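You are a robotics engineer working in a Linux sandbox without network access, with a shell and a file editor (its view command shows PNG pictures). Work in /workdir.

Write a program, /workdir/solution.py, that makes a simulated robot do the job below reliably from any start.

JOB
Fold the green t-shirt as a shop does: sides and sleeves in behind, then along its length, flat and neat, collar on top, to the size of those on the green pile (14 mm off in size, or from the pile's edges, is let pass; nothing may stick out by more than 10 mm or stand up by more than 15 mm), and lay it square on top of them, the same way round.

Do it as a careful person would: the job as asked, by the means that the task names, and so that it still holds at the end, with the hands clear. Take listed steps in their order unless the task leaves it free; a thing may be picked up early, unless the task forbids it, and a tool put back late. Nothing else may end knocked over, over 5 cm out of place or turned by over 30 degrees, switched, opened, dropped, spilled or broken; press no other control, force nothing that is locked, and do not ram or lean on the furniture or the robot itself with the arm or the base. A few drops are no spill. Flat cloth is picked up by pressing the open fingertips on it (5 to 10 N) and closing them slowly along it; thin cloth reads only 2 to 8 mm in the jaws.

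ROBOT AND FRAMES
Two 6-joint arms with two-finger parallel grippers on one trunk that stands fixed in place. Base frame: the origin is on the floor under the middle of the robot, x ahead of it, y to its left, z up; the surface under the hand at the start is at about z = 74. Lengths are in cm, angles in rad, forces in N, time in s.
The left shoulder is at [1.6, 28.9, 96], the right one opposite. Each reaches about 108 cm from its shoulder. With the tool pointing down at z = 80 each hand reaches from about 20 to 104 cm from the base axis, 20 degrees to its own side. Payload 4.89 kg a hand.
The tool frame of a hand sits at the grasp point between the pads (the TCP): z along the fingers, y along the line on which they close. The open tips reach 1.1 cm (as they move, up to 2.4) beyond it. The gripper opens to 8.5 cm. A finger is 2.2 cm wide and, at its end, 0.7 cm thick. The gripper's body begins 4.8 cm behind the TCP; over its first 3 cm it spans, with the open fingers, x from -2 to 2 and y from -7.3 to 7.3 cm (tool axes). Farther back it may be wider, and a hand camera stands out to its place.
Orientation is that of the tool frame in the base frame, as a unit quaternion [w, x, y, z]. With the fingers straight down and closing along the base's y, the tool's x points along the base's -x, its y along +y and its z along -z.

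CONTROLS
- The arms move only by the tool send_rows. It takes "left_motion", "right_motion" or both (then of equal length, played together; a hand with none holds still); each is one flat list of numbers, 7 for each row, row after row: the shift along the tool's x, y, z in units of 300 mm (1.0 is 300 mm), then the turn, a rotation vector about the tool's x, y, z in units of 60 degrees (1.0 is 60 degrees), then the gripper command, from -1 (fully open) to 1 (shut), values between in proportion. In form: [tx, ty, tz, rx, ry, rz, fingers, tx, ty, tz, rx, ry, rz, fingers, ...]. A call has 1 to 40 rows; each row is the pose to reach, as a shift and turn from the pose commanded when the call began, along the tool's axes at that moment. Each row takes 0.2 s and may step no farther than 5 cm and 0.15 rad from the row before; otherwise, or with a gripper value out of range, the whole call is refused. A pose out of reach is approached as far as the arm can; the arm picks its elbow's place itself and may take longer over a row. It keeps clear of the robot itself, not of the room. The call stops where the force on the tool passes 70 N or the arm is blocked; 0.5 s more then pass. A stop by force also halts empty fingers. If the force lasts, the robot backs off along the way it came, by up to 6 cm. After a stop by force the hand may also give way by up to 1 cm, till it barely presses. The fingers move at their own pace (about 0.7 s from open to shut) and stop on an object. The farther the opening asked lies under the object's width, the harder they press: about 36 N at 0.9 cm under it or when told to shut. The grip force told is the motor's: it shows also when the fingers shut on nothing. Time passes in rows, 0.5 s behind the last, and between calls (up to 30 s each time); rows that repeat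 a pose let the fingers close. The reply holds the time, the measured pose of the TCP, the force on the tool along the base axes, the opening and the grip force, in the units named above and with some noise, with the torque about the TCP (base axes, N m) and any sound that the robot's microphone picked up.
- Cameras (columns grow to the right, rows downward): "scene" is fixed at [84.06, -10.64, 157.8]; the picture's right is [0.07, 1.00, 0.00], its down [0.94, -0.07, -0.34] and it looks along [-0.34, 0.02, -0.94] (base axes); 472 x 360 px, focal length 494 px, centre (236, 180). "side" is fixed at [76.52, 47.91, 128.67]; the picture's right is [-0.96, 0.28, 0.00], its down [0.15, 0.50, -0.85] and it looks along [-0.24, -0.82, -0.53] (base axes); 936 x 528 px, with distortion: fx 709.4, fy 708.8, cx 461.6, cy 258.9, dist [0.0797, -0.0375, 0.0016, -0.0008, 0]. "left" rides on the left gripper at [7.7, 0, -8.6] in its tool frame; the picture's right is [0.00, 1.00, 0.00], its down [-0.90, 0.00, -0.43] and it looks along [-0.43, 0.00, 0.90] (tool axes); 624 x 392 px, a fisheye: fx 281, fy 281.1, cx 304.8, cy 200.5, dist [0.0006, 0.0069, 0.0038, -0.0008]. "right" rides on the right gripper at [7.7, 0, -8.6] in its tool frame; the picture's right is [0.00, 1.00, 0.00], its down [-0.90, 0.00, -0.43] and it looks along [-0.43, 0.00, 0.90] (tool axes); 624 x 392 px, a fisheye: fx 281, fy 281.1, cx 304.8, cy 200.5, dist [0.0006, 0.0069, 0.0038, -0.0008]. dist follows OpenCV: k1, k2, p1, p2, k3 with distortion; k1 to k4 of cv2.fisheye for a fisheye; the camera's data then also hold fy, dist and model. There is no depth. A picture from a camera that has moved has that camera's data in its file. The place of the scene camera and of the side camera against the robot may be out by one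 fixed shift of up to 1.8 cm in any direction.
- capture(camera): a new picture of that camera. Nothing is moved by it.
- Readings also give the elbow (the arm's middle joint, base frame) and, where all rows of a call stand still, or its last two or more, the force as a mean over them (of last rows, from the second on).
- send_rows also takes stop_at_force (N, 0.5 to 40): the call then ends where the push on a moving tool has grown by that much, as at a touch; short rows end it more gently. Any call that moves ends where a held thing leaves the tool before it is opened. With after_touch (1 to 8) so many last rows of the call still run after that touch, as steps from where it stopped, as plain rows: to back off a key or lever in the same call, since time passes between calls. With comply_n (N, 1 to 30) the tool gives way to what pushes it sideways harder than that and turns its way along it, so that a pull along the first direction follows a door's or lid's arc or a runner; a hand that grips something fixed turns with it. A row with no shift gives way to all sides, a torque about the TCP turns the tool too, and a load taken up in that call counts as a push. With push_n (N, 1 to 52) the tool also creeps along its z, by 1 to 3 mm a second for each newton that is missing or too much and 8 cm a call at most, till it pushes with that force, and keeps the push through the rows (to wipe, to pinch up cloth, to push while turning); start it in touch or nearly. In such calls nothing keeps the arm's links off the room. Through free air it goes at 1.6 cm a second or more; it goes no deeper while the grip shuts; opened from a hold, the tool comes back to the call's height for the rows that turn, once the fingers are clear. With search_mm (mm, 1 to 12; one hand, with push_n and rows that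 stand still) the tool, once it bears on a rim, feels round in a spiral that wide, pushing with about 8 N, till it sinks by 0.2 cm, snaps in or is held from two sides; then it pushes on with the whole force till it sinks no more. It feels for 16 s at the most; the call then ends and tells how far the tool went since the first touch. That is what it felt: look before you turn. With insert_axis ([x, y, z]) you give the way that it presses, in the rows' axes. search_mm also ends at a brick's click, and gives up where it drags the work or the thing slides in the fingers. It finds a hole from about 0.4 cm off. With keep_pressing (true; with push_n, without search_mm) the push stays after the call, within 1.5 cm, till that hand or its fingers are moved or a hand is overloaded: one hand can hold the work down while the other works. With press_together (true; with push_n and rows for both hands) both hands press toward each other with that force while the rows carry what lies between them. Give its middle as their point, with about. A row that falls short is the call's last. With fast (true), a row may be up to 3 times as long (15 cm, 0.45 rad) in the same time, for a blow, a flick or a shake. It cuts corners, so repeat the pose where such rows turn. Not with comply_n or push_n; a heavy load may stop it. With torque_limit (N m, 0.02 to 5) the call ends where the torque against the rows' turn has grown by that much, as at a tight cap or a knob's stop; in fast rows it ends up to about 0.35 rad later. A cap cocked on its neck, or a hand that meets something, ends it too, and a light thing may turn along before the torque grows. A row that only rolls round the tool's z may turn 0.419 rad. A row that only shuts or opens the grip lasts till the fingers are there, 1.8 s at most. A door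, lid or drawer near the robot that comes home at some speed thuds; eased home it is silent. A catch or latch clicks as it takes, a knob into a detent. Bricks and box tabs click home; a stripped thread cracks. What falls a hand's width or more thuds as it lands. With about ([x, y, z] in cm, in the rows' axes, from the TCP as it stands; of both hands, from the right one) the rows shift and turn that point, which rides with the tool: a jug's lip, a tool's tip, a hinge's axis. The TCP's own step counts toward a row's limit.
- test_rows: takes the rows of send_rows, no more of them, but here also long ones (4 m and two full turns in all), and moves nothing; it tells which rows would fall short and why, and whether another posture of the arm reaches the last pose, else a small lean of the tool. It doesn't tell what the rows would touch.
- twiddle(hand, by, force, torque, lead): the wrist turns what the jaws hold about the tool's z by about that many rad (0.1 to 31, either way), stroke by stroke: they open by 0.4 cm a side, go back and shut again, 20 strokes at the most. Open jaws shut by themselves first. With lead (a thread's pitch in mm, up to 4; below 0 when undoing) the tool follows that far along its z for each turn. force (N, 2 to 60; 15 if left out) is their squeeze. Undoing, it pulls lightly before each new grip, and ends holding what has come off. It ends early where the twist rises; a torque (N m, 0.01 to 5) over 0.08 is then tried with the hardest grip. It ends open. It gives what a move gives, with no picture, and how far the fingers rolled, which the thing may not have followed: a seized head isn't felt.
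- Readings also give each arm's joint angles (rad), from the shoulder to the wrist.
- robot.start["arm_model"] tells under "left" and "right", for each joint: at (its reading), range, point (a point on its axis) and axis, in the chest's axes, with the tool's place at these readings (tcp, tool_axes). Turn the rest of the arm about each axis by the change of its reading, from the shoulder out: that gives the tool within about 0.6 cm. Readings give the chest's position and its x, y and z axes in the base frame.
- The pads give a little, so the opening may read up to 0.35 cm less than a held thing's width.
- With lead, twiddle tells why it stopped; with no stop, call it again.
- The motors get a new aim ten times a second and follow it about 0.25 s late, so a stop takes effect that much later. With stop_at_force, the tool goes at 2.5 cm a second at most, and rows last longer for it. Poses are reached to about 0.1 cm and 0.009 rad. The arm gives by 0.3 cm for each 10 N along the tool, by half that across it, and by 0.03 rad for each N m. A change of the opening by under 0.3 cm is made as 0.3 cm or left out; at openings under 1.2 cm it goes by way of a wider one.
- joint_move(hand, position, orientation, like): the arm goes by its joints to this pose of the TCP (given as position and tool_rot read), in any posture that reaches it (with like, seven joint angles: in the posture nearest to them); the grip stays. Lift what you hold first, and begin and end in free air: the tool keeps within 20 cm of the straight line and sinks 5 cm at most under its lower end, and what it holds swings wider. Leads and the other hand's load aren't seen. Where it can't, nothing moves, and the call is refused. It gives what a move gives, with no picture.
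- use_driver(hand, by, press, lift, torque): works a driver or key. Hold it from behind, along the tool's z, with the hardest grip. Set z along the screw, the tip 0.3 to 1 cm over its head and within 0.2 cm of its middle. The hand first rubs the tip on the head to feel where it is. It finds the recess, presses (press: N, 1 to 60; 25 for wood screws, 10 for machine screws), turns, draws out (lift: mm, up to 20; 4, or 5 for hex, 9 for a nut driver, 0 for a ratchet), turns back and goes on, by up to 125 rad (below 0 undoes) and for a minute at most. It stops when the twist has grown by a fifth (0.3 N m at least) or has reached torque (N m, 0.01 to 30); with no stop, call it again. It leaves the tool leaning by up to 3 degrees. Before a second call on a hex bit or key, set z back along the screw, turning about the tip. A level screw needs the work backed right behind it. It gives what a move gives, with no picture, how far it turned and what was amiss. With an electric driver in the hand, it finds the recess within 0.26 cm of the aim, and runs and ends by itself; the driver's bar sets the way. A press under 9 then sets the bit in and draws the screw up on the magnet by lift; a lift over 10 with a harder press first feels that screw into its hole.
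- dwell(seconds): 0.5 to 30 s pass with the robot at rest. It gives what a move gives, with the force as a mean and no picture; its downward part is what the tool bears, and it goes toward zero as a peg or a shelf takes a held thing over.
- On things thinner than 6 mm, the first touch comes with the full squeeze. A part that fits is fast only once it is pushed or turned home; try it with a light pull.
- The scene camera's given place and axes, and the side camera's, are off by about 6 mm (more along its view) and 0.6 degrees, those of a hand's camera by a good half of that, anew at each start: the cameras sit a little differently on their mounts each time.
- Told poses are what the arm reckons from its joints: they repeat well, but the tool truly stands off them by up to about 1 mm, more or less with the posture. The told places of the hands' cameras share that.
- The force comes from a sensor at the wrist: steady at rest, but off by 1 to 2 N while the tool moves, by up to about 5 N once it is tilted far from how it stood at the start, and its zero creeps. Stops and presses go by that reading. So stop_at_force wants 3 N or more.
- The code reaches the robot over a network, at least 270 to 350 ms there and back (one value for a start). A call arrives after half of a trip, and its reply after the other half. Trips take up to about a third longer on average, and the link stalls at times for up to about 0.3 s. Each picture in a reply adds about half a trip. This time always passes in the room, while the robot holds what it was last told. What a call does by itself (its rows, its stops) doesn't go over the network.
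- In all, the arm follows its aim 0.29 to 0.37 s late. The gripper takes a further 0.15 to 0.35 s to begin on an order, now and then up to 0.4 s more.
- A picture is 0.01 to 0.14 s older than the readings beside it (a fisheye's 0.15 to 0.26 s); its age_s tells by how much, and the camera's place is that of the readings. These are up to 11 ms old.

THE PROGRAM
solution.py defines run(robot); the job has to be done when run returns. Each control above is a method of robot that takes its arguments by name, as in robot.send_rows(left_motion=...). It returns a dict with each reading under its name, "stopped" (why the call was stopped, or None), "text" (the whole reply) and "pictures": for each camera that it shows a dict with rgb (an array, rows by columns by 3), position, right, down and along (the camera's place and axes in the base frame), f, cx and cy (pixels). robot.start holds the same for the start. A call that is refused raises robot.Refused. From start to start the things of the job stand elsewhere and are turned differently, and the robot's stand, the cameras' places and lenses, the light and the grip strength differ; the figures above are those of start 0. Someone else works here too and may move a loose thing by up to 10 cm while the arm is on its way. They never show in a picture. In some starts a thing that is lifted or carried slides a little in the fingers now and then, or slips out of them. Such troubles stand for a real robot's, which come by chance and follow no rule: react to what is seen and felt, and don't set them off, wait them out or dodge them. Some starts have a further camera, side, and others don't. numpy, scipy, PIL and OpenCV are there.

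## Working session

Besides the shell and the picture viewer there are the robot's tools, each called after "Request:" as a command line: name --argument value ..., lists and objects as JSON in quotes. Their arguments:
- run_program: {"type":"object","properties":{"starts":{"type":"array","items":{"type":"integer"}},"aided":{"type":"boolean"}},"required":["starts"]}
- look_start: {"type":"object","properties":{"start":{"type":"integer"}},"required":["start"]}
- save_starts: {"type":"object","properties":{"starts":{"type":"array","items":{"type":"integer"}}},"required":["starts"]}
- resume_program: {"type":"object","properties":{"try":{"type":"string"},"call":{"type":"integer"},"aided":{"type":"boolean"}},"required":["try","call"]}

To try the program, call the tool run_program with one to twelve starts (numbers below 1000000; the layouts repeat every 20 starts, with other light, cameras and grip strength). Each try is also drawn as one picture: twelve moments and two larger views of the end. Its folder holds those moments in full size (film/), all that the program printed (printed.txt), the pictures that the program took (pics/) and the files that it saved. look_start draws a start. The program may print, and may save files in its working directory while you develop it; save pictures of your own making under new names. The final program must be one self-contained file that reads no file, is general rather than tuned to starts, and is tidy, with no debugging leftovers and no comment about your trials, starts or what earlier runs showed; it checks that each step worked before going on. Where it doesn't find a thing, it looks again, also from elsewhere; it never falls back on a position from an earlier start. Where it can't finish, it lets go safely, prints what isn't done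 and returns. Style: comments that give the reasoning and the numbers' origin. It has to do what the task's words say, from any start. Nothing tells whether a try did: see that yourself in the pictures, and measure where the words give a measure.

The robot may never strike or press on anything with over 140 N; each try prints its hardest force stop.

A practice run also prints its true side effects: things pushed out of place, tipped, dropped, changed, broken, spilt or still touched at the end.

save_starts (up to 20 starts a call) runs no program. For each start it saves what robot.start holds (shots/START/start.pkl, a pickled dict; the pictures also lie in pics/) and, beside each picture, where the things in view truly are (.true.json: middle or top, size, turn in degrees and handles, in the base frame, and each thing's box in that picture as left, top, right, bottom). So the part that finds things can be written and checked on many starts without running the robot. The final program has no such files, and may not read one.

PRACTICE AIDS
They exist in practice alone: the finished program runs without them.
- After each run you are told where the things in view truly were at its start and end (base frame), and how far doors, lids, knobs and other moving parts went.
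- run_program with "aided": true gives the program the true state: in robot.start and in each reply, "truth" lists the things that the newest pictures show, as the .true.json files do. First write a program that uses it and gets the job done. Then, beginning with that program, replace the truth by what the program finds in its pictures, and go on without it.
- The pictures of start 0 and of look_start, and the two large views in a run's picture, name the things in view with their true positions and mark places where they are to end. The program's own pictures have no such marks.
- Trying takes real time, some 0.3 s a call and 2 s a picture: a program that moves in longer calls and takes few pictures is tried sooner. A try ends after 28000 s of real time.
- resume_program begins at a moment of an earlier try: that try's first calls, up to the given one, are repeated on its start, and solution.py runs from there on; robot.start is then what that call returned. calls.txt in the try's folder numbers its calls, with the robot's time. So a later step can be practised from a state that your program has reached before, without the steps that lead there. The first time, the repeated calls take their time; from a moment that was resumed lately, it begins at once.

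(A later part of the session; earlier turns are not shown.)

```bash
cd /workdir && sed -n 1,420p solution.py
```

```text
"""Fold the green t-shirt as a shop does and lay it square on the pile.

The shirt lies face up, and the sides have to go behind. So the steps are:
  1. turn the shirt over by its shoulders,
  2. fold in each side with its sleeve,
  3. fold the collar end over the hem, which brings the front up again, and crease the folds,
  4. carry the packet by both sides, lay it on the pile and pat it flat,
  5. measure the result against the pile.
All places come from the hands' cameras, and a new look after each step decides on the next one.
Lengths are in cm; angles are in rad, except leans and rolls, which are in degrees.
"""
from collections import Counter
from contextlib import suppress

import cv2
import numpy as np
from scipy import ndimage
from scipy.optimize import least_squares
from scipy.spatial import cKDTree
from scipy.spatial.distance import cdist
from scipy.spatial.transform import Rotation

HANDS = ("left", "right")
SIDE = {"left": 1, "right": -1}
UP = np.array([0.0, 0.0, 1.0])
DOWN = np.diag([-1.0, 1.0, -1.0])      # the tool's axes with the fingers down, closing along y
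CAMERA = np.array([7.7, 0.0, -8.6])    # the hand camera's place in the tool frame
CAMERA_AXES = ("right", "down", "along")
TABLE = 74.05                          # height of the table top
TIP, OPEN_TIP = 2.38, 1.1              # the shut and the wide-open fingertips lie this far beyond the TCP
OPEN, AJAR = 8.5, 2.2                  # the jaws' full opening, and one that just frees a pinched edge
HELD = 0.12                            # cloth reads 0.2 or more in the shut jaws, nothing reads 0


def mirrored(half):
    return np.array(half + [(s, -t) for s, t in half[::-1]], float)


# The garments' measured outlines as (s, t): s runs toward the collar, t across to the left.
# The open shirt, from the hem: hem corner, armpit, the cuff's two ends, shoulder seam, collar, back of the neck.
SHIRT = mirrored([(0, 13.5), (20.6, 13.5), (19.2, 17.3), (26.3, 21.6), (31.9, 11.7), (34.4, 5.9), (35.7, 4.65),
                  (34.7, 2.6), (34.35, 0.5)])
# A folded shirt of the pile, from its middle: round from the fold by the left side, the collar and the right side.
FOLDED = np.array([(-8.7, 1.5), (-8.2, 5.6), (-7.55, 6.6), (-5.5, 7.4), (-1, 7.85), (3.8, 7.85), (6.6, 7.3), (7.6, 5.5),
                   (8.45, 4.6), (7.95, 3.2), (7.6, 0.5), (7.7, -1.8), (8.3, -3.5), (7.6, -4.4), (7.5, -5.8), (7, -7.2),
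                   (4.5, -7.9), (-0.8, -7.9), (-7, -7.2), (-8.05, -6.2), (-8.8, -2.8)])
LENGTH, WIDTH, PILE_TOP = 17.8, 16.3, 3.95    # the pile's size over all
SHIRT_LENGTH = 35.4                    # from the hem to the collar's tips, as the camera reads it
HALF_HEM, HALF_YOKE = 7.6, 8.1         # where the side folds lie: narrower at the hem, which is to lie hidden below
LOOSE, CREASED = 2.0, 1.3              # the height at which a packet is widest, before and after it is patted
MAY_STICK_OUT, MAY_BE_OFF = 1.0, 1.4   # the task's tolerances


class Trouble(Exception):
    """A move went wrong; the step may look again and have another go."""


class GiveUp(Exception):
    """The job cannot be finished."""


# ---------------------------------------------------------------- geometry

def unit(angle):
    return np.array([np.cos(angle), np.sin(angle), 0.0])


def wrap(angle):
    return (angle + np.pi) % (2 * np.pi) - np.pi


def tip_over(toward, degrees):
    """The turn that leans an upright thing toward a level direction."""
    return Rotation.from_rotvec(np.cross(UP, toward) * np.radians(degrees)).as_matrix()


def tool(yaw, toward=UP, degrees=0.0):
    """Fingers down and closing square to the direction yaw, then the wrist leaned toward a level direction."""
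    return tip_over(toward, degrees) @ Rotation.from_rotvec(yaw * UP).as_matrix() @ DOWN


class Frame:
    """Axes on the table: s along the direction yaw, t to its left, z up from the table top."""

    def __init__(self, x, y, yaw):
        self.origin, self.yaw = np.array([x, y, TABLE]), wrap(yaw)
        self.along, self.across = unit(yaw), unit(yaw + np.pi / 2)
        self.axes = np.array([self.along[:2], self.across[:2]])

    def __call__(self, s, t, z=0.0):
        return self.origin + s * self.along + t * self.across + z * UP

    def local(self, points):
        return (np.asarray(points)[..., :2] - self.origin[:2]) @ self.axes.T

    def world(self, st):
        return self.origin[:2] + np.asarray(st) @ self.axes

    def moved(self, s, t, turn=0.0):
        return Frame(*self.world([s, t]), self.yaw + turn)

    def __repr__(self):
        return f"({self.origin[0]:.2f}, {self.origin[1]:.2f}, {np.degrees(self.yaw):.1f} deg)"


def dense(polygon, gap):
    sides = zip(polygon, np.roll(polygon, -1, 0))
    return np.vstack([np.linspace(p, q, int(np.linalg.norm(q - p) / gap) + 1, endpoint=False) for p, q in sides])


def filled_in(shape, corners):
    """An array that is 1 inside a polygon whose corners are given as row and column."""
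    return cv2.fillPoly(np.zeros(shape, np.uint8), [np.round(corners).astype(np.int32)[:, ::-1].copy()], 1)


# ---------------------------------------------------------------- the arms

class ArmModel:
    """One arm's joints, and its links as chains of balls: the robot itself doesn't keep the two hands apart."""

    def __init__(self, model, chest):
        self.moving = [i for i, (low, high) in enumerate(model["range"]) if high > low]
        self.home, self.range, points, axes = (np.array(model[key], float)[self.moving]
                                               for key in ("at", "range", "point", "axis"))
        self.points, self.axes = points + chest, axes / np.linalg.norm(axes, axis=1)[:, None]
        self.rot = Rotation.from_matrix(np.array(model["tool_axes"]).T).as_matrix()
        self.tip = np.array(model["tcp"]) + chest + TIP * self.rot[:, 2]

    def forward(self, angles):
        """The fingertips' place, the tool's axes, and each joint's point and axis."""
        rot, shift, points, axes = np.eye(3), np.zeros(3), [], []
        turns = Rotation.from_rotvec(self.axes * (angles - self.home)[:, None]).as_matrix()
        for point, axis, turn in zip(self.points, self.axes, turns):
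            points.append(rot @ point + shift)
            axes.append(rot @ axis)
            shift, rot = rot @ (point - turn @ point) + shift, rot @ turn
        return rot @ self.tip + shift, rot @ self.rot, np.array(points), np.array(axes)

    def solve(self, tip, rot, angles):
        """The joint angles for a pose, by damped least squares, and the error left (a rad counts as 20 cm)."""
        for _ in range(40):
            now, now_rot, points, axes = self.forward(angles)
            error = np.r_[tip - now, 20 * Rotation.from_matrix(rot @ now_rot.T).as_rotvec()]
            if np.linalg.norm(error) < 0.05:
                break
            jacobian = np.vstack([np.cross(axes, now - points).T, 20 * axes.T])
            step = jacobian.T @ np.linalg.solve(jacobian @ jacobian.T + 0.5 * np.eye(6), error)
            angles = np.clip(angles + step * min(1, 0.25 / np.abs(step).max()), *self.range.T)
        return angles, np.linalg.norm(error)

    def balls(self, angles, jaw):
        """Rows of x, y, z and radius. The sizes are those of the links, housings, gripper and camera, rounded up."""
        tip, rot, (_, shoulder, elbow, wrist1, wrist2, _), _ = self.forward(angles)

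        def hand(x, y, back):
            return tip + rot @ [x, y, -back]

        def housing(p, q):
            return p + 1.8 * (p - q) / np.linalg.norm(p - q), q, 4.3

        links = [(shoulder, elbow + wrist2 - wrist1, 6.0), (elbow, wrist1, 4.3), housing(wrist1, wrist2),
                 housing(wrist2, hand(0, 0, 26.6)), (hand(0, 0, 28.4), hand(0, 0, 11), 4.3),
                 (hand(0, -4.2 - jaw / 8, 10), hand(0, 4.2 + jaw / 8, 10), 2.2), (hand(-3.5, 0, 15), hand(8, 0, 12.5), 2.2)]
        links += [(hand(0, side * (jaw / 2 + 0.4), 1.2), hand(0, side * (jaw / 2 + 2), 7), 1.2) for side in (-1, 1)]
        chains = [(np.linspace(p, q, int(np.linalg.norm(q - p) / (0.6 * r)) + 2), r) for p, q, r in links]
        return np.vstack([np.c_[chain, np.full(len(chain), r)] for chain, r in chains])


class Arms:
    """Moves given as poses (fingertips' place, tool axes, jaw opening) in the base frame.

    A way point is a dict of a pose for each hand that moves; under "rows" it may ask for a least number of rows.
    """

    def __init__(self, robot):
        self.robot, self.reply = robot, robot.start
        chest = np.array(robot.start["chest position"])
        self.models = {h: ArmModel(robot.start["arm_model"][h], chest) for h in HANDS}
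        self.pose = {h: (*self.measured(h), self.opening(h)) for h in HANDS}
        self.camera_error = {h: np.zeros(6) for h in HANDS}

    def measured(self, hand):
        w, x, y, z = self.reply[hand + "_tool_rot"]
        rot = Rotation.from_quat([x, y, z, w]).as_matrix()
        return np.array(self.reply[hand + "_position"]) + TIP * rot[:, 2], rot

    def opening(self, hand):
        return self.reply[hand + "_width"]

    def paths(self, ways, step):
        """Each hand's pose for every row: at most step cm and 0.14 rad apart, within the limits of send_rows."""
        now = {h: self.pose[h] for h in HANDS if h in ways[0]}
        paths = {h: [] for h in now}
        for way in ways:
            spin = {h: Rotation.from_matrix(now[h][1].T @ way[h][1]).as_rotvec() for h in now}
            rows = max(max(np.linalg.norm(way[h][0] - now[h][0]) / step, np.linalg.norm(spin[h]) / 0.14) for h in now)
            rows = max(int(np.ceil(rows - 1e-6)), way.get("rows", 1))
            for h, (tip, rot, jaw) in now.items():
                paths[h] += [(tip + f * (way[h][0] - tip), rot @ Rotation.from_rotvec(f * spin[h]).as_matrix(),
                              jaw + f * (way[h][2] - jaw)) for f in np.arange(1, rows + 1) / rows]
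                now[h] = paths[h][-1]
        return paths

    def rehearse(self, paths):
        """The least gap between the two arms along these paths, and the most by which a pose is out of reach."""
        angles = {h: np.array(self.reply[h + "_joint angles"])[self.models[h].moving] for h in HANDS}
        balls = {h: self.models[h].balls(angles[h], self.pose[h][2]) for h in HANDS}
        gap, miss = np.inf, 0.0
        for poses in zip(*paths.values()):
            for h, (tip, rot, jaw) in zip(paths, poses):
                angles[h], error = self.models[h].solve(tip, rot, angles[h])
                balls[h], miss = self.models[h].balls(angles[h], jaw), max(miss, error)
            a, b = balls.values()
            gap = min(gap, (cdist(a[:, :3], b[:, :3]) - a[:, 3:] - b[:, 3]).min())
        return gap, miss

    def reaches(self, hand, pose):
        """Whether an arm gets to a pose with its elbow still bent by 0.35 rad, which leaves it 1 cm of reach to spare."""
        model = self.models[hand]
        angles = np.array(self.reply[hand + "_joint angles"])[model.moving]
        for tip, rot, _ in self.paths([{hand: pose}], 9)[hand]:
            angles, error = model.solve(tip, rot, angles)
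        return error < 0.1 and abs(angles[2]) > 0.35

    def rows(self, hand, path):
        tip0, rot0, _ = self.pose[hand]
        rows = [np.r_[rot0.T @ (tip - tip0 - TIP * (rot - rot0)[:, 2]) / 30,
                      Rotation.from_matrix(rot0.T @ rot).as_rotvec() / (np.pi / 3),
                      np.clip(1 - 2 * jaw / OPEN, -1, 1)] for tip, rot, jaw in path]
        return np.ravel(rows).tolist()

    def move(self, *ways, step=4.5, **options):
        paths = self.paths(ways, step)
        gap, miss = self.rehearse(paths)
        if gap < 0.3 or miss > 0.5:
            raise Trouble("the arms would meet" if gap < 0.3 else "a pose is out of reach")
        for first in range(0, len(next(iter(paths.values()))), 40):
            self.send({h: path[first:first + 40] for h, path in paths.items()}, options)

    def send(self, paths, options, again=2):
        self.reply = self.robot.send_rows(**{h + "_motion": self.rows(h, path) for h, path in paths.items()}, **options)
        pushing = "push_n" in options
        short = not pushing and any(np.linalg.norm(self.measured(h)[0] - path[-1][0]) > 1.5 for h, path in paths.items())
        failed = self.reply["stopped"] or (short and "an arm fell short of its pose")
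        for h, path in paths.items():
            self.pose[h] = path[-1]
            if failed or pushing:
                # A pushing arm stands above the pose it is told, by 0.03 cm for each newton and a little more.
                tip, rot = self.measured(h)
                self.pose[h] = (tip - 0.05 * options.get("push_n", 0) * UP, rot, path[-1][2])
        if failed and "left the tool" in failed and again:
            # Open fingers that lift off cloth are stopped as if they had lost it. And where cloth has slipped from one
            # hand, the other still has to lay it down. So the path is finished, and the step checks the jaws afterward.
            reached = np.argmin(sum(np.linalg.norm([tip - self.pose[h][0] for tip, _, _ in paths[h]], axis=1) for h in paths))
            rest = self.paths([dict(zip(paths, poses)) for poses in list(zip(*paths.values()))[reached:]], 4.5)
            self.send({h: path[:40] for h, path in rest.items()}, options, again - 1)
        elif failed:
            raise Trouble(failed)

    def travel(self, goals):
        """Through free air to these poses: together, or one hand after the other where that leaves more room."""
        now = {h: self.pose[h] for h in goals}
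        plans = [[goals]] + [[{**now, h: goals[h]}, goals] for h in goals if len(goals) > 1]
        best, room = plans[0], -np.inf
        for plan in plans:
            gap = self.rehearse(self.paths(plan, 4.5))[0]
            if gap > room + 0.5:
                best, room = plan, gap
            if room > 4:
                break
        self.move(*best)

    def picture(self, hand):
        return corrected({**self.capture(hand), "jaw": self.opening(hand)}, self.camera_error[hand])

    def capture(self, hand):
        return self.robot.capture(camera=hand)["pictures"][hand]


def resting(hand):
    return np.array([48.0, 28.0 * SIDE[hand], TABLE + 28]), DOWN, OPEN


def fingertips(place, yaw, toward=UP, lean=0.0):
    """The pose that sets the wide-open fingertips on a place. Leaned, they touch with an edge, 1.1 cm off their middle."""
    rot = tool(yaw, toward, lean)
    return place - rot @ [-1.1 * np.sign(round(rot[2, 0], 3)), 0, OPEN_TIP - TIP], rot, OPEN


def rest(arms):
    arms.travel({h: resting(h) for h in HANDS})


def withdraw(arms):
    """From wherever a step broke off: opens the jaws a little, lifts the hands out of the cloth and takes them back."""
    def raised(hand, by):
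        tip, rot, jaw = arms.pose[hand]
        return np.r_[tip[:2], max(tip[2], min(tip[2] + by, TABLE + 20))], rot, max(jaw, AJAR)

    for by in (0, 12):
        with suppress(Trouble):
            arms.move({**{h: raised(h, by) for h in HANDS}, "rows": 4}, step=2.5)
    with suppress(Trouble):
        rest(arms)


def look_from(arms, eye, rot):
    """A picture by the right hand's camera from this place, with the left arm out of the way."""
    arms.travel({"left": resting("left"), "right": (eye - rot @ CAMERA + TIP * rot[:, 2], rot, OPEN)})
    arms.move({"right": arms.pose["right"], "rows": 2})    # a picture is up to 0.26 s old
    return arms.picture("right")


def look_wide(arms, place, height=45):
    """With the tool upright the camera sees from 14 degrees behind it to the fingertips, 38 degrees ahead."""
    return look_from(arms, np.array([place[0] - 0.25 * height, place[1], TABLE + height]), DOWN)


def look_down(arms, place, z):
    """Straight down on something z high. The wrist is to the camera's left, which keeps the arm off the wall."""
    return look_from(arms, np.array([place[0], place[1], TABLE + z + 33]), tool(np.pi / 2, unit(np.pi / 2), 25.5))


# ---------------------------------------------------------------- seeing

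def corrected(pic, error):
    """The picture with its camera shifted and turned by six numbers, taken along the camera's own axes."""
    axes = np.array([pic[key] for key in CAMERA_AXES])
    turned = Rotation.from_rotvec(error[3:]).as_matrix() @ axes
    return {**pic, "position": pic["position"] + error[:3] @ axes, **dict(zip(CAMERA_AXES, turned))}


def project(pic, points):
    """Where points appear in a hand's fisheye picture, and whether they are in view and clear of the fingers."""
    x, y, z = ((points - pic["position"]) @ pic[key] for key in CAMERA_AXES)
    r = np.hypot(x, y) + 1e-9
    angle = np.arctan2(r, z)
    bent = angle * np.polyval(list(pic["dist"])[::-1] + [1], angle ** 2)
    u, v = pic["cx"] + pic["f"] * bent * x / r, pic["cy"] + pic["fy"] * bent * y / r
    rows, cols = pic["rgb"].shape[:2]
    seen = (angle < 1.02) & (u > 1) & (u < cols - 2) & (v > 1) & (v < rows - 2)    # the lens's circle ends at 1.05 rad
    # Follow each ray to the fingers' front, middle and back; they widen from the tips toward the palm.
    tool_x, tool_z = -0.90 * y - 0.43 * z, -0.43 * y + 0.90 * z
    for face in (1.6, 0.0, -1.6):
        k = (face - CAMERA[0]) / np.minimum(tool_x, -1e-6)
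        back = (OPEN_TIP if pic["jaw"] > 8 else TIP) + 0.5 - (CAMERA[2] + k * tool_z)
        out = np.abs(k * x) - pic["jaw"] / 2
        seen &= ~((back > 0) & ((out > -0.6) | (back > 4.5)) & (out < 1.8 + 0.7 * back))
    return u.astype(np.float32), v.astype(np.float32), seen


class TopView:
    """Pictures laid onto the level plane z above the table, each cell from the nearest camera, and sorted by colour."""

    def __init__(self, pics, middle, half, z, cell=0.1):
        self.middle, self.half, self.z, self.cell = middle, half, z, cell
        self.xy = np.stack(np.meshgrid(*(middle[i] + np.arange(-half[i], half[i], cell) for i in (0, 1)), indexing="ij"), -1)
        points = np.dstack([self.xy, np.full(self.xy.shape[:2], TABLE + z)])
        self.rgb, self.slant = np.zeros(points.shape, np.float32), np.full(points.shape[:2], np.inf)
        for pic in pics:
            u, v, seen = project(pic, points)
            slant = np.linalg.norm(self.xy - pic["position"][:2], axis=-1) / (pic["position"][2] - TABLE - z)
            use = seen & (slant < self.slant)
            smooth = cv2.GaussianBlur(pic["rgb"].astype(np.float32), (0, 0), 0.7)
            self.rgb[use], self.slant[use] = cv2.remap(smooth, u, v, cv2.INTER_LINEAR)[use], slant[use]
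        self.seen = np.isfinite(self.slant)
        # Colours are taken against the wood's, as the brightest part of the view, so light and colour cast drop out.
        # Then log(G/R) is 0.4 for the cloth; log(G/B) is about 0 for it, less for the robot and more for yellow things.
        # Where the red is burnt out, the colour is false: that is wood, print or something yellow, never the cloth.
        logs, burnt = np.log(self.rgb + 4), self.rgb[..., 0] > 245
        bright = self.seen & (self.rgb[..., 0] >= min(np.percentile(self.rgb[..., 0][self.seen], 65), 190))
        red, green, blue = np.moveaxis(logs - np.median(logs[bright & ~burnt], axis=0), -1, 0)
        cloth = self.seen & ~burnt & (green - red > 0.18) & (green - blue > -0.25) & (green > -2.1)
        wood = np.where(burnt, green - blue < 0.2, (np.abs(green - red) < 0.1) & (np.abs(red - blue) < 0.2) & (green > -1.0))
        filled = ndimage.binary_fill_holes(ndimage.binary_opening(cloth, iterations=self.cells(0.2)))
        self.green = ndimage.binary_dilation(filled)    # blur with the brighter wood takes about a cell off the rim
        self.print = filled & ~cloth & (red > -0.4)
        self.table = self.seen & ~self.green & wood

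    def cells(self, length):
        return max(1, round(length / self.cell))

    def area(self, mask):
        return mask.sum() * self.cell ** 2

    def within(self, frame, polygon, margin=0.0):
        """The cells in a polygon or up to margin outside it."""
        mask = filled_in(self.seen.shape, (frame.world(polygon) - self.xy[0, 0]) / self.cell)
        return ndimage.distance_transform_edt(mask == 0) * self.cell <= margin

    def patch(self, place, barred=False):
        """The green patch that has most of itself within 10 cm of a place."""
        labels, _ = ndimage.label(self.green & ~np.asarray(barred))
        near = labels[(np.linalg.norm(self.xy - place[:2], axis=-1) < 10) & (labels > 0)]
        if len(near) * self.cell ** 2 < 20:
            raise Trouble("no cloth is seen where it was expected")
        return labels == np.bincount(near).argmax()

    def rim(self, mask):
        """Points along a patch's border where that is against the table, and not against the robot or the unseen."""
        border = (mask & ndimage.binary_dilation(~self.green)) | (~self.green & ndimage.binary_dilation(mask))
        return self.xy[border & ndimage.binary_dilation(self.table, iterations=self.cells(0.8))
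                       & ndimage.binary_erosion(self.seen, iterations=self.cells(0.4))]

    def match(self, mask, polygon):
        """The frame in which a polygon covers most of a mask and has least of it in a band of 2 cm around it."""
        grid, reach = 0.5, int((np.linalg.norm(polygon - polygon.mean(0), axis=1).max() + 3) / 0.5)
        scale = self.cell / grid
        small = cv2.resize(mask.astype(np.float32), None, fx=scale, fy=scale, interpolation=cv2.INTER_AREA)
        small, best = np.pad(small, reach), (-np.inf, None)
        for yaw in np.radians(np.arange(0, 360, 6)):
            corners = Frame(0, 0, yaw).world(polygon - polygon.mean(0)) / grid + reach
            shape = filled_in((2 * reach + 1,) * 2, corners).astype(np.float32)
            score = cv2.matchTemplate(small, 2 * shape - cv2.dilate(shape, np.ones((9, 9))), cv2.TM_CCORR)
            if score.max() > best[0]:
                place = self.xy[0, 0] + grid * np.array(np.unravel_index(score.argmax(), score.shape))
                best = score.max(), Frame(*place, yaw).moved(*-polygon.mean(0))
        return best[1]
```

```bash
cd /workdir && sed -n 420,740p solution.py
```

```text
def gauge(polygon, cell=0.05):
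    """A function that tells how far points lie outside a polygon; inside it is below zero."""
    low, high = polygon.min(0) - 6, polygon.max(0) + 6
    inside = filled_in(((high - low) / cell).astype(int), (polygon - low) / cell)
    outward, inward = (cv2.distanceTransform(side, cv2.DIST_L2, cv2.DIST_MASK_PRECISE) for side in (1 - inside, inside))
    field = cv2.GaussianBlur((outward - inward).astype(float), (0, 0), 1.5) * cell
    return lambda st: ndimage.map_coordinates(field, ((st - low) / cell).T, order=1, mode="nearest")


def fit(rim, polygon, guess):
    """The frame that lays a polygon best on border points, and how far each point then lies from it."""
    gaps, rim = gauge(polygon), rim[::max(1, len(rim) // 800)]
    if len(rim) < 50:
        raise Trouble("too little of the cloth's edge is in view")
    best = least_squares(lambda p: gaps(Frame(*p).local(rim)), [*guess.origin[:2], guess.yaw],
                         loss="cauchy", f_scale=0.4, x_scale=[1, 1, 0.05], max_nfev=60)
    return Frame(*best.x), np.abs(best.fun)


def calibrate(arms, shirt, pics):
    """Finds how the right hand's camera sits on its mount, which may put things out by 1 cm. Tells whether it could.

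    Seen with the hand turned either way, the open shirt's outline seems to lie in different places unless that is right.
    """
    middle, gaps, rays = np.minimum(shirt(18, 0), (61, 4, TABLE)), gauge(SHIRT), []    # farther off is out of reach
    pics = pics + [look_from(arms, middle + 32 * UP - 9 * unit(yaw), tool(yaw)) for yaw in (-1.5, 1.5)]
    for pic in pics:
        view = TopView([pic], shirt(18, 0), (26, 28), 0.2, 0.125)
        rim = view.rim(view.green & view.within(shirt, SHIRT, 2))[::3]
        ray = np.c_[rim, np.full(len(rim), TABLE + 0.2)] - pic["position"]
        rays.append(ray[np.hypot(ray[:, 0], ray[:, 1]) < -0.9 * ray[:, 2]] @ np.array([pic[key] for key in CAMERA_AXES]).T)

    def misfit(p):
        parts = [p[:3], 50 * p[3:6]]    # the error is expected to be some 0.3 cm and 0.006 rad
        for pic, ray in zip(pics, rays):
            pic = corrected(pic, p[:6])
            ray = ray @ np.array([pic[key] for key in CAMERA_AXES])
            parts.append(gaps(Frame(*p[6:]).local(pic["position"] + ray * (TABLE + 0.2 - pic["position"][2]) / ray[:, 2:])))
        return np.concatenate(parts)

    best = least_squares(misfit, [0] * 6 + [*shirt.origin[:2], shirt.yaw], loss="soft_l1", f_scale=0.3,
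                         x_scale=[1, 1, 1, 0.02, 0.02, 0.02, 1, 1, 0.05], max_nfev=60)
    agreed = len(best.fun) > 600 and np.percentile(np.abs(best.fun), 85) < 0.4
    if agreed:
        arms.camera_error["right"] = best.x[:6]
    return agreed


class Cloth:
    """A green patch of a top view, measured in a frame."""

    def __init__(self, view, mask, frame):
        self.view, self.mask, self.frame = view, mask, frame
        self.st = frame.local(view.xy[mask])

    def reaches(self, axis, sign, low, high):
        """How far it reaches along s (axis 0) or t (axis 1), for each half centimetre from low to high of the other."""
        stripe = np.floor((self.st[:, 1 - axis] - low) / 0.5)
        ends = [(sign * self.st[stripe == i, axis]).max() for i in range(round((high - low) / 0.5)) if (stripe == i).any()]
        if not ends:
            raise Trouble("part of the shirt is not where it should be")
        return np.array(ends) + self.view.cell / 2

    def edge(self, axis, sign, low, high):
        return sign * np.median(self.reaches(axis, sign, low, high))

    def collar_tips(self):
        return np.array([self.reaches(0, 1, low, low + 4.5).max() for low in (-7, 2.5)])

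    def has_moved(self, pics, other_cloth=False):
        """Whether new pictures show table for cloth or, with no other cloth about, cloth for table.

        Only bands over 1.6 cm wide count: narrower ones come from the cloth's height, seen from another side.
        """
        old = self.view
        new = TopView(pics, old.middle, old.half, old.z, old.cell)
        changed = self.mask & ~old.print & new.table
        if not other_cloth:
            own, other = (ndimage.distance_transform_edt(~mask) * old.cell for mask in (self.mask, old.green & ~self.mask))
            changed |= old.table & new.green & (own < 3) & (other > 4)
        return old.area(ndimage.binary_opening(changed & (new.slant < 1.1), iterations=old.cells(0.8))) > 12


class Packet(Cloth):
    """A folded shirt: its frame stands in its middle, square to its two sides and its fold."""

    def __init__(self, view, mask, frame):
        for _ in range(3):
            Cloth.__init__(self, view, mask, frame)
            left, right, fold = self.reaches(1, 1, -6, 5), self.reaches(1, -1, -6, 5), self.reaches(0, -1, -6, 6)
            slopes = [np.polyfit(0.5 * np.arange(len(ends)), ends, 1)[0] for ends in (left, -right, fold)]
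            collar = np.mean(self.collar_tips())
            self.width, self.length = np.median(left) + np.median(right), collar + np.median(fold)
            middle = (collar - np.median(fold)) / 2, (np.median(left) - np.median(right)) / 2
            frame = frame.moved(*middle, np.arctan(np.mean(slopes)))
        Cloth.__init__(self, view, mask, frame)


def collar_ahead(frame, marks):
    """A folded shirt is nearly square. Its print lies on the half toward the fold, which tells the collar end."""
    if not len(marks):
        raise Trouble("the print is not in view")
    return min((frame.moved(0, 0, k * np.pi / 2) for k in range(4)), key=lambda turned: turned.local(marks)[:, 0].mean())


def see_folded(arms, place, z):
    """A folded shirt from straight above, z being the height at which it is widest: the view, its patch, its rough frame."""
    for _ in range(3):
        view = TopView([look_down(arms, place, z)], place, (24, 24), z)
        mask = view.patch(place)
        eye, place = place, view.xy[mask].mean(0)
        if np.linalg.norm(place - eye[:2]) < 2:
            break
    yaw = np.radians(cv2.minAreaRect(view.xy[mask].astype(np.float32))[2])
    return view, mask, collar_ahead(Frame(*place, yaw), view.xy[view.print & mask])


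def see_packet(arms, guess, z):
    return Packet(*see_folded(arms, guess.origin, z))


def see_pile(arms, guess):
    view, mask, rough = see_folded(arms, guess.origin, PILE_TOP - 0.75)
    frame, gaps = fit(view.rim(mask), FOLDED, rough)
    if np.percentile(gaps, 90) > 1:
        raise Trouble("the pile's outline is not clear")
    return Cloth(view, mask, frame)


def find(see, arms, guess, *arguments):
    """Looks for a thing where it should be, then from two other places. Those lie to the left, away from the wall."""
    for shift in ((0, 0), (-8, 4), (6, 7)):
        try:
            return see(arms, Frame(*guess.origin[:2] + shift, guess.yaw), *arguments)
        except Trouble as trouble:
            reason = trouble
    raise GiveUp(f"after three looks, {reason}")


def survey(arms):
    """Finds the open shirt and the pile. Gives their frames and the places of all else that isn't bare table."""
    pics, found = [], None
    for places in ([(45, -12), (75, -12)], [(45, 10), (75, 10), (60, -25)], [(45, -5), (75, -5), (60, -25)]):
        pics = [look_wide(arms, place) for place in places] + ([] if found else pics)
        view = TopView(pics, (60, -5), (42, 58), 0.3, 0.25)
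        raised = TopView(pics, (60, -5), (42, 58), PILE_TOP - 1, 0.25)
        with suppress(Trouble):
            shirt = fit(view.rim(view.green), SHIRT, view.match(view.green, SHIRT))[0]
            pile = raised.match(raised.green & ~raised.within(shirt, SHIRT, 3), FOLDED)
            if view.green[view.within(shirt, SHIRT)].mean() > 0.85 and raised.green[raised.within(pile, FOLDED)].mean() > 0.85:
                others = ndimage.binary_opening(view.seen & ~view.table & ~view.green, iterations=view.cells(1))
                found = shirt, collar_ahead(pile, raised.xy[raised.print & raised.within(pile, FOLDED)]), view.xy[others]
                if calibrate(arms, shirt, pics):
                    break
    if not found:
        raise GiveUp("the open shirt and the pile were not both found")
    return found


def outline(sides_in):
    """The shirt's outline with none, the left or both of its sides folded in."""
    s, t = dense(SHIRT, 0.5).T
    half = np.interp(s, [2, 26], [HALF_HEM, HALF_YOKE])
    return np.c_[s, np.clip(t, -half if sides_in > 1 else None, half if sides_in else np.inf)]


class Shirt(Cloth):
    """The shirt before its last fold, in a frame that stands at the middle of its hem."""

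    def __init__(self, view, mask, guess):
        fits, rim = [], view.rim(mask)
        for sides_in in range(3):
            polygon = outline(sides_in)
            rough = view.match(mask, polygon)
            if sides_in == 2 and abs(wrap(rough.yaw - guess.yaw)) > np.pi / 2:    # a strip's two ends are much alike
                rough = rough.moved(SHIRT_LENGTH, 0, np.pi)
            frame = fit(rim, polygon, rough)[0]
            inside = view.within(frame, polygon) & view.seen
            fits.append(((inside & mask).sum() / (inside | mask).sum(), sides_in, frame))
        self.likeness, self.sides_in, frame = max(fits, key=lambda entry: entry[0])
        Cloth.__init__(self, view, mask, frame)
        self.face_up = view.area(view.print & mask) > 6    # the print has some 15 cm2
        self.hem, self.collar = self.edge(0, -1, -6, 6), np.mean(self.collar_tips())


def see_shirt(arms, guess, pile):
    middle = guess(18, 0)
    for _ in range(3):
        view = TopView([look_wide(arms, middle)], middle, (32, 34), 0.35, 0.125)
        # The pile is green too. From over the shirt its top seems to lie farther off than its foot, never nearer.
        shirt = Shirt(view, view.patch(middle, barred=view.within(pile, FOLDED, 1.0)), guess)
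        eye, middle = middle, shirt.frame(18, 0)
        if np.linalg.norm(middle - eye) < 3.5:
            break
    return shirt


# ---------------------------------------------------------------- handling cloth

def pinch(arms, cloth, grips, width, force=7, top=0.5):
    """Takes the cloth's edge. grips gives for each hand the place to hold, the way out over the edge and the tool's axes.

    The inner finger stands still on the place. The outer one starts beyond the edge and slides in along the table,
    so every layer is pushed up between the pads. top is the height from which the hand feels its way down.
    """
    def above(z):
        return {h: (place + out * width / 2 + z * UP, rot, width) for h, (place, out, rot) in grips.items()}

    arms.travel(above(top + 9))
    arms.move({**above(top + 9), "rows": 2})
    if cloth.has_moved([arms.picture(h) for h in grips]):
        raise Trouble("the shirt has been moved")
    arms.move(above(top + 0.2), step=3)
    arms.move({**above(top + 0.2), "rows": 7}, push_n=force)
    shut = {h: (arms.pose[h][0] - out * (width / 2 - 0.15), arms.pose[h][1], 0.0) for h, (_, out, _) in grips.items()}
    arms.move({**shut, "rows": 8}, {**shut, "rows": 2}, push_n=force)
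    check_held(arms, grips)


def check_held(arms, hands):
    if min(arms.opening(h) for h in hands) < HELD:
        raise Trouble("the cloth is not in the jaws")


def let_go(arms, ways_out):
    """Opens a little and draws each hand off its way, so that the pinched edge unrolls after it; then straightens up."""
    def off(out, up, keep_lean):
        poses = {}
        for h, way in ways_out.items():
            tip, rot, _ = held[h]
            lean = Rotation.align_vectors([-UP], [rot[:, 2]])[0].as_rotvec()
            poses[h] = (tip + out * way + up * UP, Rotation.from_rotvec((1 - keep_lean) * lean).as_matrix() @ rot, AJAR)
        return poses

    held = dict(arms.pose)
    opened = {**off(0, 0.4, 1), "rows": 2}    # twice over, as the fingers begin up to 0.4 s late
    arms.move(opened, opened, off(2.6, 3, 0.85), off(2.6, 10, 0.3), step=2.5)


def swing(arms, travels, inward, lean, end_height, fullness, tilts):
    """Carries held edges over a fold: each by its travel, along half an ellipse that is fullness as high as a circle.

    The wrists lean ahead toward the end, so the edge is laid down rather than curled back; tilts leans them aside too.
    """
    held, ways = dict(arms.pose), []
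    for f in np.arange(1, 9) / 8:
        late, way = max(0.0, (f - 0.3) / 0.7), {}
        for h, travel in travels.items():
            tip, rot, _ = held[h]
            height = end_height * f + (fullness * travel / 2 + 0.5) * np.sin(f * np.pi)
            tip = np.r_[tip[:2], TABLE + height] + inward * travel * (1 - np.cos(f * np.pi)) / 2
            way[h] = (tip, tip_over(tilts.get(h, UP), 8 * late) @ tip_over(inward, lean * late) @ rot, 0.0)
        ways.append(way)
    arms.move(*ways, step=2)
    let_go(arms, {h: inward for h in travels})


def spots_along(t):
    """Places to pat one side. The fingertips stand 4.6 cm before and behind each, so they reach from fold to shoulder."""
    return [(-2.7, t), (-0.3, t), (2.0, t)]


def spots_all_over(t):
    """The side at t, the collar, the other side, the fold."""
    inner = 2 * np.sign(t)
    return spots_along(t) + [(1.2, inner), (1.2, -inner)] + spots_along(-t)[::-1] + [(-2.9, -inner), (-2.9, inner)]


def pat(arms, frame, spots, z=0.0, lean=0.0):
    """Creases the folds of a packet that lies at the height z with the open fingertips, which takes 1 cm off its loops.

    The stack gives to about 0.6 cm; aiming 0.4 cm lower makes some 10 N. Between pats the fingers clear the loops.
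    """
    def at(s, t, height, rows=1):
        return {"right": fingertips(frame(s, t, z + height), frame.yaw + np.pi / 2, frame.across, lean), "rows": rows}

    arms.travel({"right": at(*spots[0], 7)["right"]})
    for s, t in spots:
        arms.move(at(s, t, 4.4), at(s, t, 4.4), at(s, t, 0.2, 2), at(s, t, 0.2, 2))
        arms.move(at(s, t, 4.4))
    arms.move(at(0, 0, 9))


# ---------------------------------------------------------------- the steps

SLOPE = np.radians(29.5)        # of the shoulder line
HOLD_S, HOLD_T = 27.75, 15.0    # 2 cm in from the shoulder line, midway along the sleeve
WALL_LEAN = 25                  # degrees to the left, which keeps the right arm within the pile's own right edge


def choose_place(pile, others):
    """Where to lay the shirt face down: hem away from the robot, as near the middle as the other things allow.

    With the hem at x = 72.5 and within 8 cm of the middle, the wrists stay off the trunk at the collar and still reach the hem.
    """
    things = cKDTree(np.vstack([others, pile.world(dense(FOLDED * 1.08, 0.5))]))
    places = [Frame(72.5, y, np.pi) for y in np.arange(-6, 8.1, 0.5)]

    def worth(place):
        return min(things.query(place.world(dense(SHIRT, 0.5)))[0].min(), 4) - 0.15 * abs(place.origin[1])

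    return max(places, key=worth)


def turn_over(arms, shirt, place):
    """Lifts the shirt by its shoulders, lets the hem touch down and lays it toward the robot, face down."""
    def holding(frame, s, z, rolled, leaned, spread):
        """The tools turn with the cloth: leaned over the shoulder line, and rolled about the line between the hands."""
        poses = {}
        for h in HANDS:
            out = frame.yaw + SIDE[h] * SLOPE
            rot = tip_over(-frame.along, rolled) @ tool(out - SIDE[h] * np.pi / 2, unit(out), leaned)
            poses[h] = (frame(s, SIDE[h] * (HOLD_T + spread), z), rot, 0.0)
        return poses

    start, end = shirt.frame, place.moved(0, 0, np.pi)
    flat = holding(start, HOLD_S, 0, 0, 0, 0)
    pinch(arms, shirt, {h: (tip, unit(start.yaw + SIDE[h] * SLOPE), rot) for h, (tip, rot, _) in flat.items()}, 3.2)
    # The shirt hangs flat with the tools rolled 135 and leaned 95 degrees, and drawn 0.7 cm apart. It is then 0.9 cm
    # longer than HOLD_S, so at HOLD_S + 2 the hem swings clear of the table; the last rows let it come to rest.
```

```bash
cd /workdir && sed -n 740,1040p solution.py
```

```text
    # longer than HOLD_S, so at HOLD_S + 2 the hem swings clear of the table; the last rows let it come to rest.
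    hang = holding(end, 3.5, HOLD_S + 2, 135, 95, 0.7)
    arms.move(holding(start, HOLD_S - 1, 3, 30, 25, 0), holding(start, HOLD_S - 3, 9, 60, 50, 0.3),
              holding(start, HOLD_S - 6, 22, 95, 75, 0.5), holding(end, 0, HOLD_S + 2.5, 135, 95, 0.7), hang,
              {**hang, "rows": 3}, step=2.5)
    # The hem touches down first. From then on the hands keep about the cloth's length from it, so it is laid taut.
    arms.move(holding(end, -0.5, HOLD_S - 1, 135, 95, 0.7), holding(end, -11, HOLD_S - 7.5, 135, 95, 0.7),
              holding(end, 7.5 - HOLD_S, 12, 145, 108, 0.7), holding(end, 1.8 - HOLD_S, 5, 165, 132, 0.5),
              holding(end, -0.2 - HOLD_S, 1.5, 172, 141, 0.4), step=2)
    let_go(arms, {h: unit(place.yaw - SIDE[h] * SLOPE) for h in HANDS})
    return place


def smooth(arms, shirt):
    """Pulls out a ridge that the swag between the hands has left: one hand holds the hem, the other strokes the yoke."""
    def at(shift, z):
        return {h: fingertips(shirt.frame(s, 0, z), shirt.frame.yaw + np.pi) for h, s in (("left", 4), ("right", 27.5 + shift))}

    by = SHIRT_LENGTH - (shirt.collar - shirt.hem) + 0.6    # what the ridge has taken up, and what the cloth gives
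    arms.travel(at(0, 6))
    arms.move(at(0, 0.6))
    arms.move({**at(0, 0.6), "rows": 6}, push_n=4)
    z = np.mean([arms.pose[h][0][2] for h in HANDS]) - TABLE + TIP - OPEN_TIP
    arms.move(at(by, z), {**at(by, z), "rows": 2}, step=0.8, push_n=4)
    arms.move(at(by, 8))


def fold_side(arms, shirt, side):
    """Folds in one side of the face-down shirt: one hand takes the corner of the hem, the other the sleeve's tip."""
    frame, out = shirt.frame, side * shirt.frame.across
    near = "left" if out[1] > 0 else "right"    # the arms cross least where the side's own one takes the sleeve
    far = HANDS[near == "left"]
    # A hold 2 to 2.5 cm in from the edge takes both layers; a deeper one leaves a crimp in the flap.
    hem_t = side * shirt.edge(1, side, shirt.hem + 1, shirt.hem + 4) - 2.1
    tip = shirt.st[np.argmax(shirt.st @ [0.25, side * 0.97])]
    sleeve_t = side * tip[1] - 2.5
    rot = tool(frame.yaw + np.pi)
    grips = {far: (frame(shirt.hem + 2, side * hem_t), out, rot), near: (frame(tip[0] - 0.6, side * sleeve_t), out, rot)}
    pinch(arms, shirt, grips, 3.0)
    # Each held place goes to its mirror image in the fold's line. The sleeve's hand leans away from the hem's hand.
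    swing(arms, {far: 2 * (hem_t - HALF_HEM + 0.15), near: 2 * (sleeve_t - HALF_YOKE)}, -out, 42, 1.3, 0.8, {near: frame.along})
    rest(arms)


def far_hand(frame):
    """The hand that reaches farthest along a frame's line."""
    return "left" if frame.origin[1] > 1 else "right"


def fold_length(arms, strip):
    """Carries the collar over to the hem. One wide pinch below the neck also clamps both sleeves, which cross there."""
    frame, hem, collar = strip.frame, strip.hem, strip.collar
    middle = (strip.edge(1, 1, collar - 12, collar - 3) + strip.edge(1, -1, collar - 12, collar - 3)) / 2
    # The front of the neck lies 5.2 cm below the collar's tips, and the sleeves cross at 6 cm. The inner finger stands a
    # good 3 cm farther in than the neck: with less, the front may drop out of the jaws, and then the shoulders curl in.
    # The wrist leans outward so that the outer finger keeps to the table that far, while the inner one is on six layers.
    hand, depth, rot = far_hand(frame), 8.5, tool(frame.yaw - np.pi / 2, frame.along, 6.5)
    rest(arms)
    pinch(arms, strip, {hand: (frame(collar - depth, middle), frame.along, rot)}, depth - 0.5, force=8, top=0.3)
    # The collar's tips are carried to 2.15 cm beyond the hem. With what the fold's loop takes up, that gives the pile's length.
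    swing(arms, {hand: collar - hem + 2.15 - 2 * depth}, -frame.along, 43.5, 3, 0.95, {})
    return frame.moved(hem + LENGTH / 2 - 2.4, middle, np.pi)


def stroke_collar(arms, frame):
    """Tips over a collar that has stayed curled back: one hand holds the fold, the other strokes out over the collar.

    The stroke stays 2.4 cm or more over the table, just above the flat packet: lower, it would squeeze the curl and drag all.
    The jaws open on the way, which spreads the shoulders.
    """
    stroker = far_hand(frame)
    holder = HANDS[stroker == "left"]

    def hold(z):
        return {holder: fingertips(frame(-6, 0, z), frame.yaw, -frame.along, 35)}

    def stroke(s, z, jaw):
        longer = (TIP - OPEN_TIP) * (1 - (jaw / OPEN) ** 2)    # the fingers reach out farther the more they are shut
        return {stroker: (*fingertips(frame(s, 0, z + longer), frame.yaw, frame.along, 22 - s)[:2], jaw)}

    rest(arms)
    arms.travel({**hold(9), **stroke(-1, 11, 3)})
    arms.move(hold(0.5), step=2)
    arms.move({**hold(0.5), "rows": 7}, push_n=10, keep_pressing=True)
    arms.move(stroke(-1, 2.7, 3), step=1.5)
    with suppress(Trouble):    # a free stroke takes under 2 N; more means that a finger has caught in a fold
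        arms.move(stroke(3, 2.7, 4), stroke(7, 2.6, OPEN), stroke(11, 2.4, OPEN), step=0.5, stop_at_force=7)
    tip, rot, jaw = arms.pose[stroker]
    # Taut cloth clings to a fingertip and snaps back when that lifts, so the hand first goes back to slacken it.
    arms.move(*({stroker: (tip - 1.6 * frame.along + up * UP, rot, jaw)} for up in (0, 0, 7)), step=0.8)
    arms.move(hold(9), step=2.5)
    rest(arms)


class Carry:
    """The poses of two hands that hold a packet by the middles of its sides, as t, height and lean to the left.

    The grippers have room beside each other only if the left one is low and leans far out. Where that puts the pile out
    of its reach, its wrist is also rolled back toward the robot, and it lets go short of its place.
    """

    def __init__(self, arms, packet, pile):
        self.hold = max(packet.width / 2 - 2.9, 4.7)    # any nearer, the two grippers' knuckles would touch
        self.goal = pile.moved(0, 0, np.radians(-1))    # the packet turns 1 degree to the left as it is laid
        for roll, short in ((0, 0), (25, 0), (45, 3), (45, 6), (45, 10)):
            self.roll, self.short = np.radians(roll), short
            if arms.reaches("left", self.lowered()["left"]):
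                break

    def pose(self, hand, frame, t, z, lean, jaw=0.0):
        roll = self.roll if hand == "left" else 0.0
        corner = 1.1 * np.sin(roll)    # a rolled finger holds with its lower corner
        rot = tool(frame.yaw, frame.across, lean) @ Rotation.from_rotvec([0, -roll, 0]).as_matrix()
        return frame(0.35 + corner, t, z + corner), rot, jaw    # the shoulder half is the heavier one

    def both(self, frame, right, left):
        return {"right": self.pose("right", frame, *right), "left": self.pose("left", frame, *left)}

    def flat(self, frame, z):
        return self.both(frame, (-self.hold, z, -12), (self.hold, z, 12))

    def half_raised(self, frame):
        return self.both(frame, (-4.6, 5, -10), (4.4, 2.5, 25))

    def raised(self, frame):
        """The packet sags between the hands, which keeps it shut, and its lowest point just clears the pile's top."""
        return self.both(frame, (-3, 13.5, 5), (4.4, 8.3, 48))

    def lowered(self):
        """The left edge has come down on the pile, 1.5 cm short: the rest of the laying draws it home."""
        return self.both(self.goal.moved(0, 1.5 + self.short), (-2.8, 11.2, 14), (4.4, PILE_TOP + 1.85, 52))


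def carry_to_pile(arms, packet, pile):
    """Brings the packet to the pile's left side in the air: dragged over the edge, it would shift the pile's top shirt."""
    rest(arms)
    carry, start = Carry(arms, packet, pile.frame), packet.frame
    outward = {h: SIDE[h] * start.across for h in HANDS}
    pinch(arms, packet, {h: (tip, outward[h], rot) for h, (tip, rot, _) in carry.flat(start, 0).items()}, 4.2, force=6, top=0.7)
    try:
        arms.move(carry.half_raised(start), carry.raised(start), step=1.5)
        check_held(arms, HANDS)
        beside = carry.raised(carry.goal.moved(0, 12 + carry.short))
        arms.move(beside, {**beside, "rows": 2}, step=2.5)
        check_held(arms, HANDS)
        if pile.has_moved([arms.picture("right")], other_cloth=True):
            raise Trouble("the pile has been moved")
    except Trouble:
        arms.move(carry.raised(start), carry.half_raised(start), carry.flat(start, 1.2), step=1.5)
        let_go(arms, outward)
        raise
    return carry


def lay_down(arms, carry):
    """The left hand sets its edge down and leaves. The right one lays the rest and draws off as its edge unrolls."""
    def left(t, z, lean, rows=1):
        return {"left": carry.pose("left", carry.goal, t + carry.short, PILE_TOP + z, lean, AJAR), "rows": rows}

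    def right(t, z, jaw=0.0, rows=1, lean=WALL_LEAN + 3):
        return {"right": carry.pose("right", carry.goal, t, PILE_TOP + z, lean, jaw), "rows": rows}

    arms.move(carry.both(carry.goal.moved(0, 4 + carry.short), (-3, 13, 10), (4.4, 7.8, 50)), carry.lowered(), step=1.5)
    arms.move(left(6.2, 2.25, 52, 2), left(6.2, 2.25, 52, 2), left(9.5, 4, 48), left(20, 14, 30), step=2.5)
    # The right hand goes 0.75 cm past its place to take up the slack, or less where a longer pull has done that.
    end = -carry.hold - (0.3 if carry.short else 0.75)
    arms.move(right(-3.3, 5.55, lean=WALL_LEAN), right(end + 0.4, 3), right(end, 1.2), step=1)
    arms.move(right(end - 1, 2, 4, 4), right(end - 1, 2, 4, 2), right(end - 1.3, 6, 4), right(end + 2, 14, 4), step=2.5)


# ---------------------------------------------------------------- the job

class Tries(Counter):
    """Counts the goes at each step. A step that breaks off is let go of, so that the next look can decide anew."""

    def go(self, limit, step, arms, *arguments):
        name = step.__name__.replace("_", " ")
        self[step] += 1
        if self[step] > limit:
            raise GiveUp(f"'{name}' did not work in {limit} goes")
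        try:
            return step(arms, *arguments)
        except Trouble as trouble:
            print(f"Broke off '{name}': {trouble}")
            withdraw(arms)
            return None


def fold(arms, frame, pile, others):
    """Looks at the shirt and does the step that its shape calls for, until it is a packet."""
    tries = Tries()
    while True:
        shirt = find(see_shirt, arms, frame, pile)
        frame = shirt.frame
        if shirt.likeness < 0.75:    # a shirt that lies well shares 0.95 of its area with its outline
            raise GiveUp("the shirt lies crumpled")
        if shirt.face_up:
            frame = tries.go(4, turn_over, arms, shirt, choose_place(pile, others)) or frame
        elif not shirt.sides_in and shirt.collar - shirt.hem < SHIRT_LENGTH - 0.6 and tries[smooth] < 2:
            tries.go(2, smooth, arms, shirt)
        elif shirt.sides_in < 2:
            tries.go(6, fold_side, arms, shirt, -1 if shirt.sides_in else 1)
        elif place := tries.go(3, fold_length, arms, shirt):
            with suppress(Trouble):
                packet = see_packet(arms, place, LOOSE)
                if max(packet.width, packet.length) < (LENGTH + SHIRT_LENGTH) / 2:
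                    return packet


def flatten(arms, packet):
    """Sees that the collar lies flat, and creases the folds.

    A curled collar makes the packet 1 cm short or its tips uneven. A slight skew does that too and can't be stroked
    away, so more is let pass after each stroke.
    """
    tries = Tries()
    for uneven in (0.7, 1.0, 1.3):
        if packet.length > LENGTH - 1 and np.ptp(packet.collar_tips()) < uneven:
            break
        tries.go(3, stroke_collar, arms, packet.frame)
        packet = find(see_packet, arms, packet.frame, LOOSE)
    tries.go(1, pat, arms, packet.frame, spots_all_over(6.4))
    return find(see_packet, arms, packet.frame, CREASED)


def put_on_pile(arms, packet, pile_frame):
    """Measures the packet and the pile anew for each go at carrying. Gives the pile's frame."""
    tries, carry = Tries(), None
    while not carry:
        packet = flatten(arms, packet)
        pile = find(see_pile, arms, pile_frame)
        pile_frame = pile.frame
        carry = tries.go(3, carry_to_pile, arms, packet, pile)
        if not carry:
            packet = find(see_packet, arms, packet.frame, LOOSE)
    tries.go(1, lay_down, arms, carry)
    return pile_frame


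def overhang(packet, pile):
    """How far the green reaches beyond the pile's rectangle: at collar and fold, left and right."""
    low, high = np.percentile(pile.local(packet.view.xy[packet.mask]), [0.1, 99.9], axis=0)
    return np.c_[high, -low] - np.array([[LENGTH], [WIDTH]]) / 2


def square_up(arms, pile):
    """Pats the laid packet flat and into the middle of the pile. Gives the packet and the pile's frame, as last seen.

    A pat just inside a side's loop rolls that outward and draws the packet after it, by 0.2 to 0.3 cm. So the side
    that lies farther in comes first, and it is patted again while the other one hangs over.
    The pats keep some 3 cm from the pile's sides: nearer its rounded edge, they may push it away.
    """
    tries, first_margins = Tries(), None
    while True:
        packet = find(see_packet, arms, pile, PILE_TOP + CREASED)
        edges, marks = overhang(packet, pile)[1], pile.local(packet.view.xy[packet.view.print & packet.mask])
        margins = edges - np.array([1, -1]) * np.median(marks[:, 1])
        first_margins = margins if first_margins is None else first_margins
        # Pats add 0.4 cm at most between the print and a side. More green than that is the pile, showing beside the
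        # packet, and tells where the pile is now. As it lies lower, its edge reads 0.7 cm short.
        for side, edge, added in zip((1, -1), edges, margins - first_margins):
            if added > 0.7:
                pile = pile.moved(0, side * (edge + 0.7))
        beyond = overhang(packet, pile)
        left, right = beyond[1]
        side = 1 if left < right else -1
        if beyond.max() > WIDTH / 4:
            raise GiveUp("it lies beside the pile's middle")
        if tries[pat] == 6 or tries[pat] and (max(left, right) < 0.4 or abs(left - right) < 0.6):
            return packet, pile
        spots = spots_along(5 * side)[::1 if max(left, right) > 0.7 else 2] if tries[pat] else spots_all_over(5.3 * side)
        tries.go(6, pat, arms, pile, spots, PILE_TOP, WALL_LEAN)


def report(packet, pile):
    """Tells how the laid packet measures against the pile."""
    beyond = overhang(packet, pile)
    faults = [text for text, found in (
        (f"it sticks out by {beyond.max():.1f} cm", beyond.max() > MAY_STICK_OUT),
        (f"it lies {-beyond.min():.1f} cm inside an edge", -beyond.min() > MAY_BE_OFF),
        ("its size is off", max(abs(packet.length - LENGTH), abs(packet.width - WIDTH)) > MAY_BE_OFF),
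        ("it is not the same way round", abs(wrap(packet.frame.yaw - pile.yaw)) > np.pi / 4)) if found]
    print(f"The shirt measures {packet.length:.1f} x {packet.width:.1f} cm; its edges lie {beyond.min():+.1f} to "
          f"{beyond.max():+.1f} cm beyond the pile's.")
    if faults:
        raise GiveUp(", and ".join(faults))


def run(robot):
    arms = Arms(robot)
    try:
        shirt, pile, others = survey(arms)
        pile = put_on_pile(arms, fold(arms, shirt, pile, others), pile)
        report(*square_up(arms, pile))
    except (GiveUp, Trouble, robot.Refused) as reason:
        print("The shirt does not lie folded and square on the pile:", reason)
    finally:
        withdraw(arms)
```

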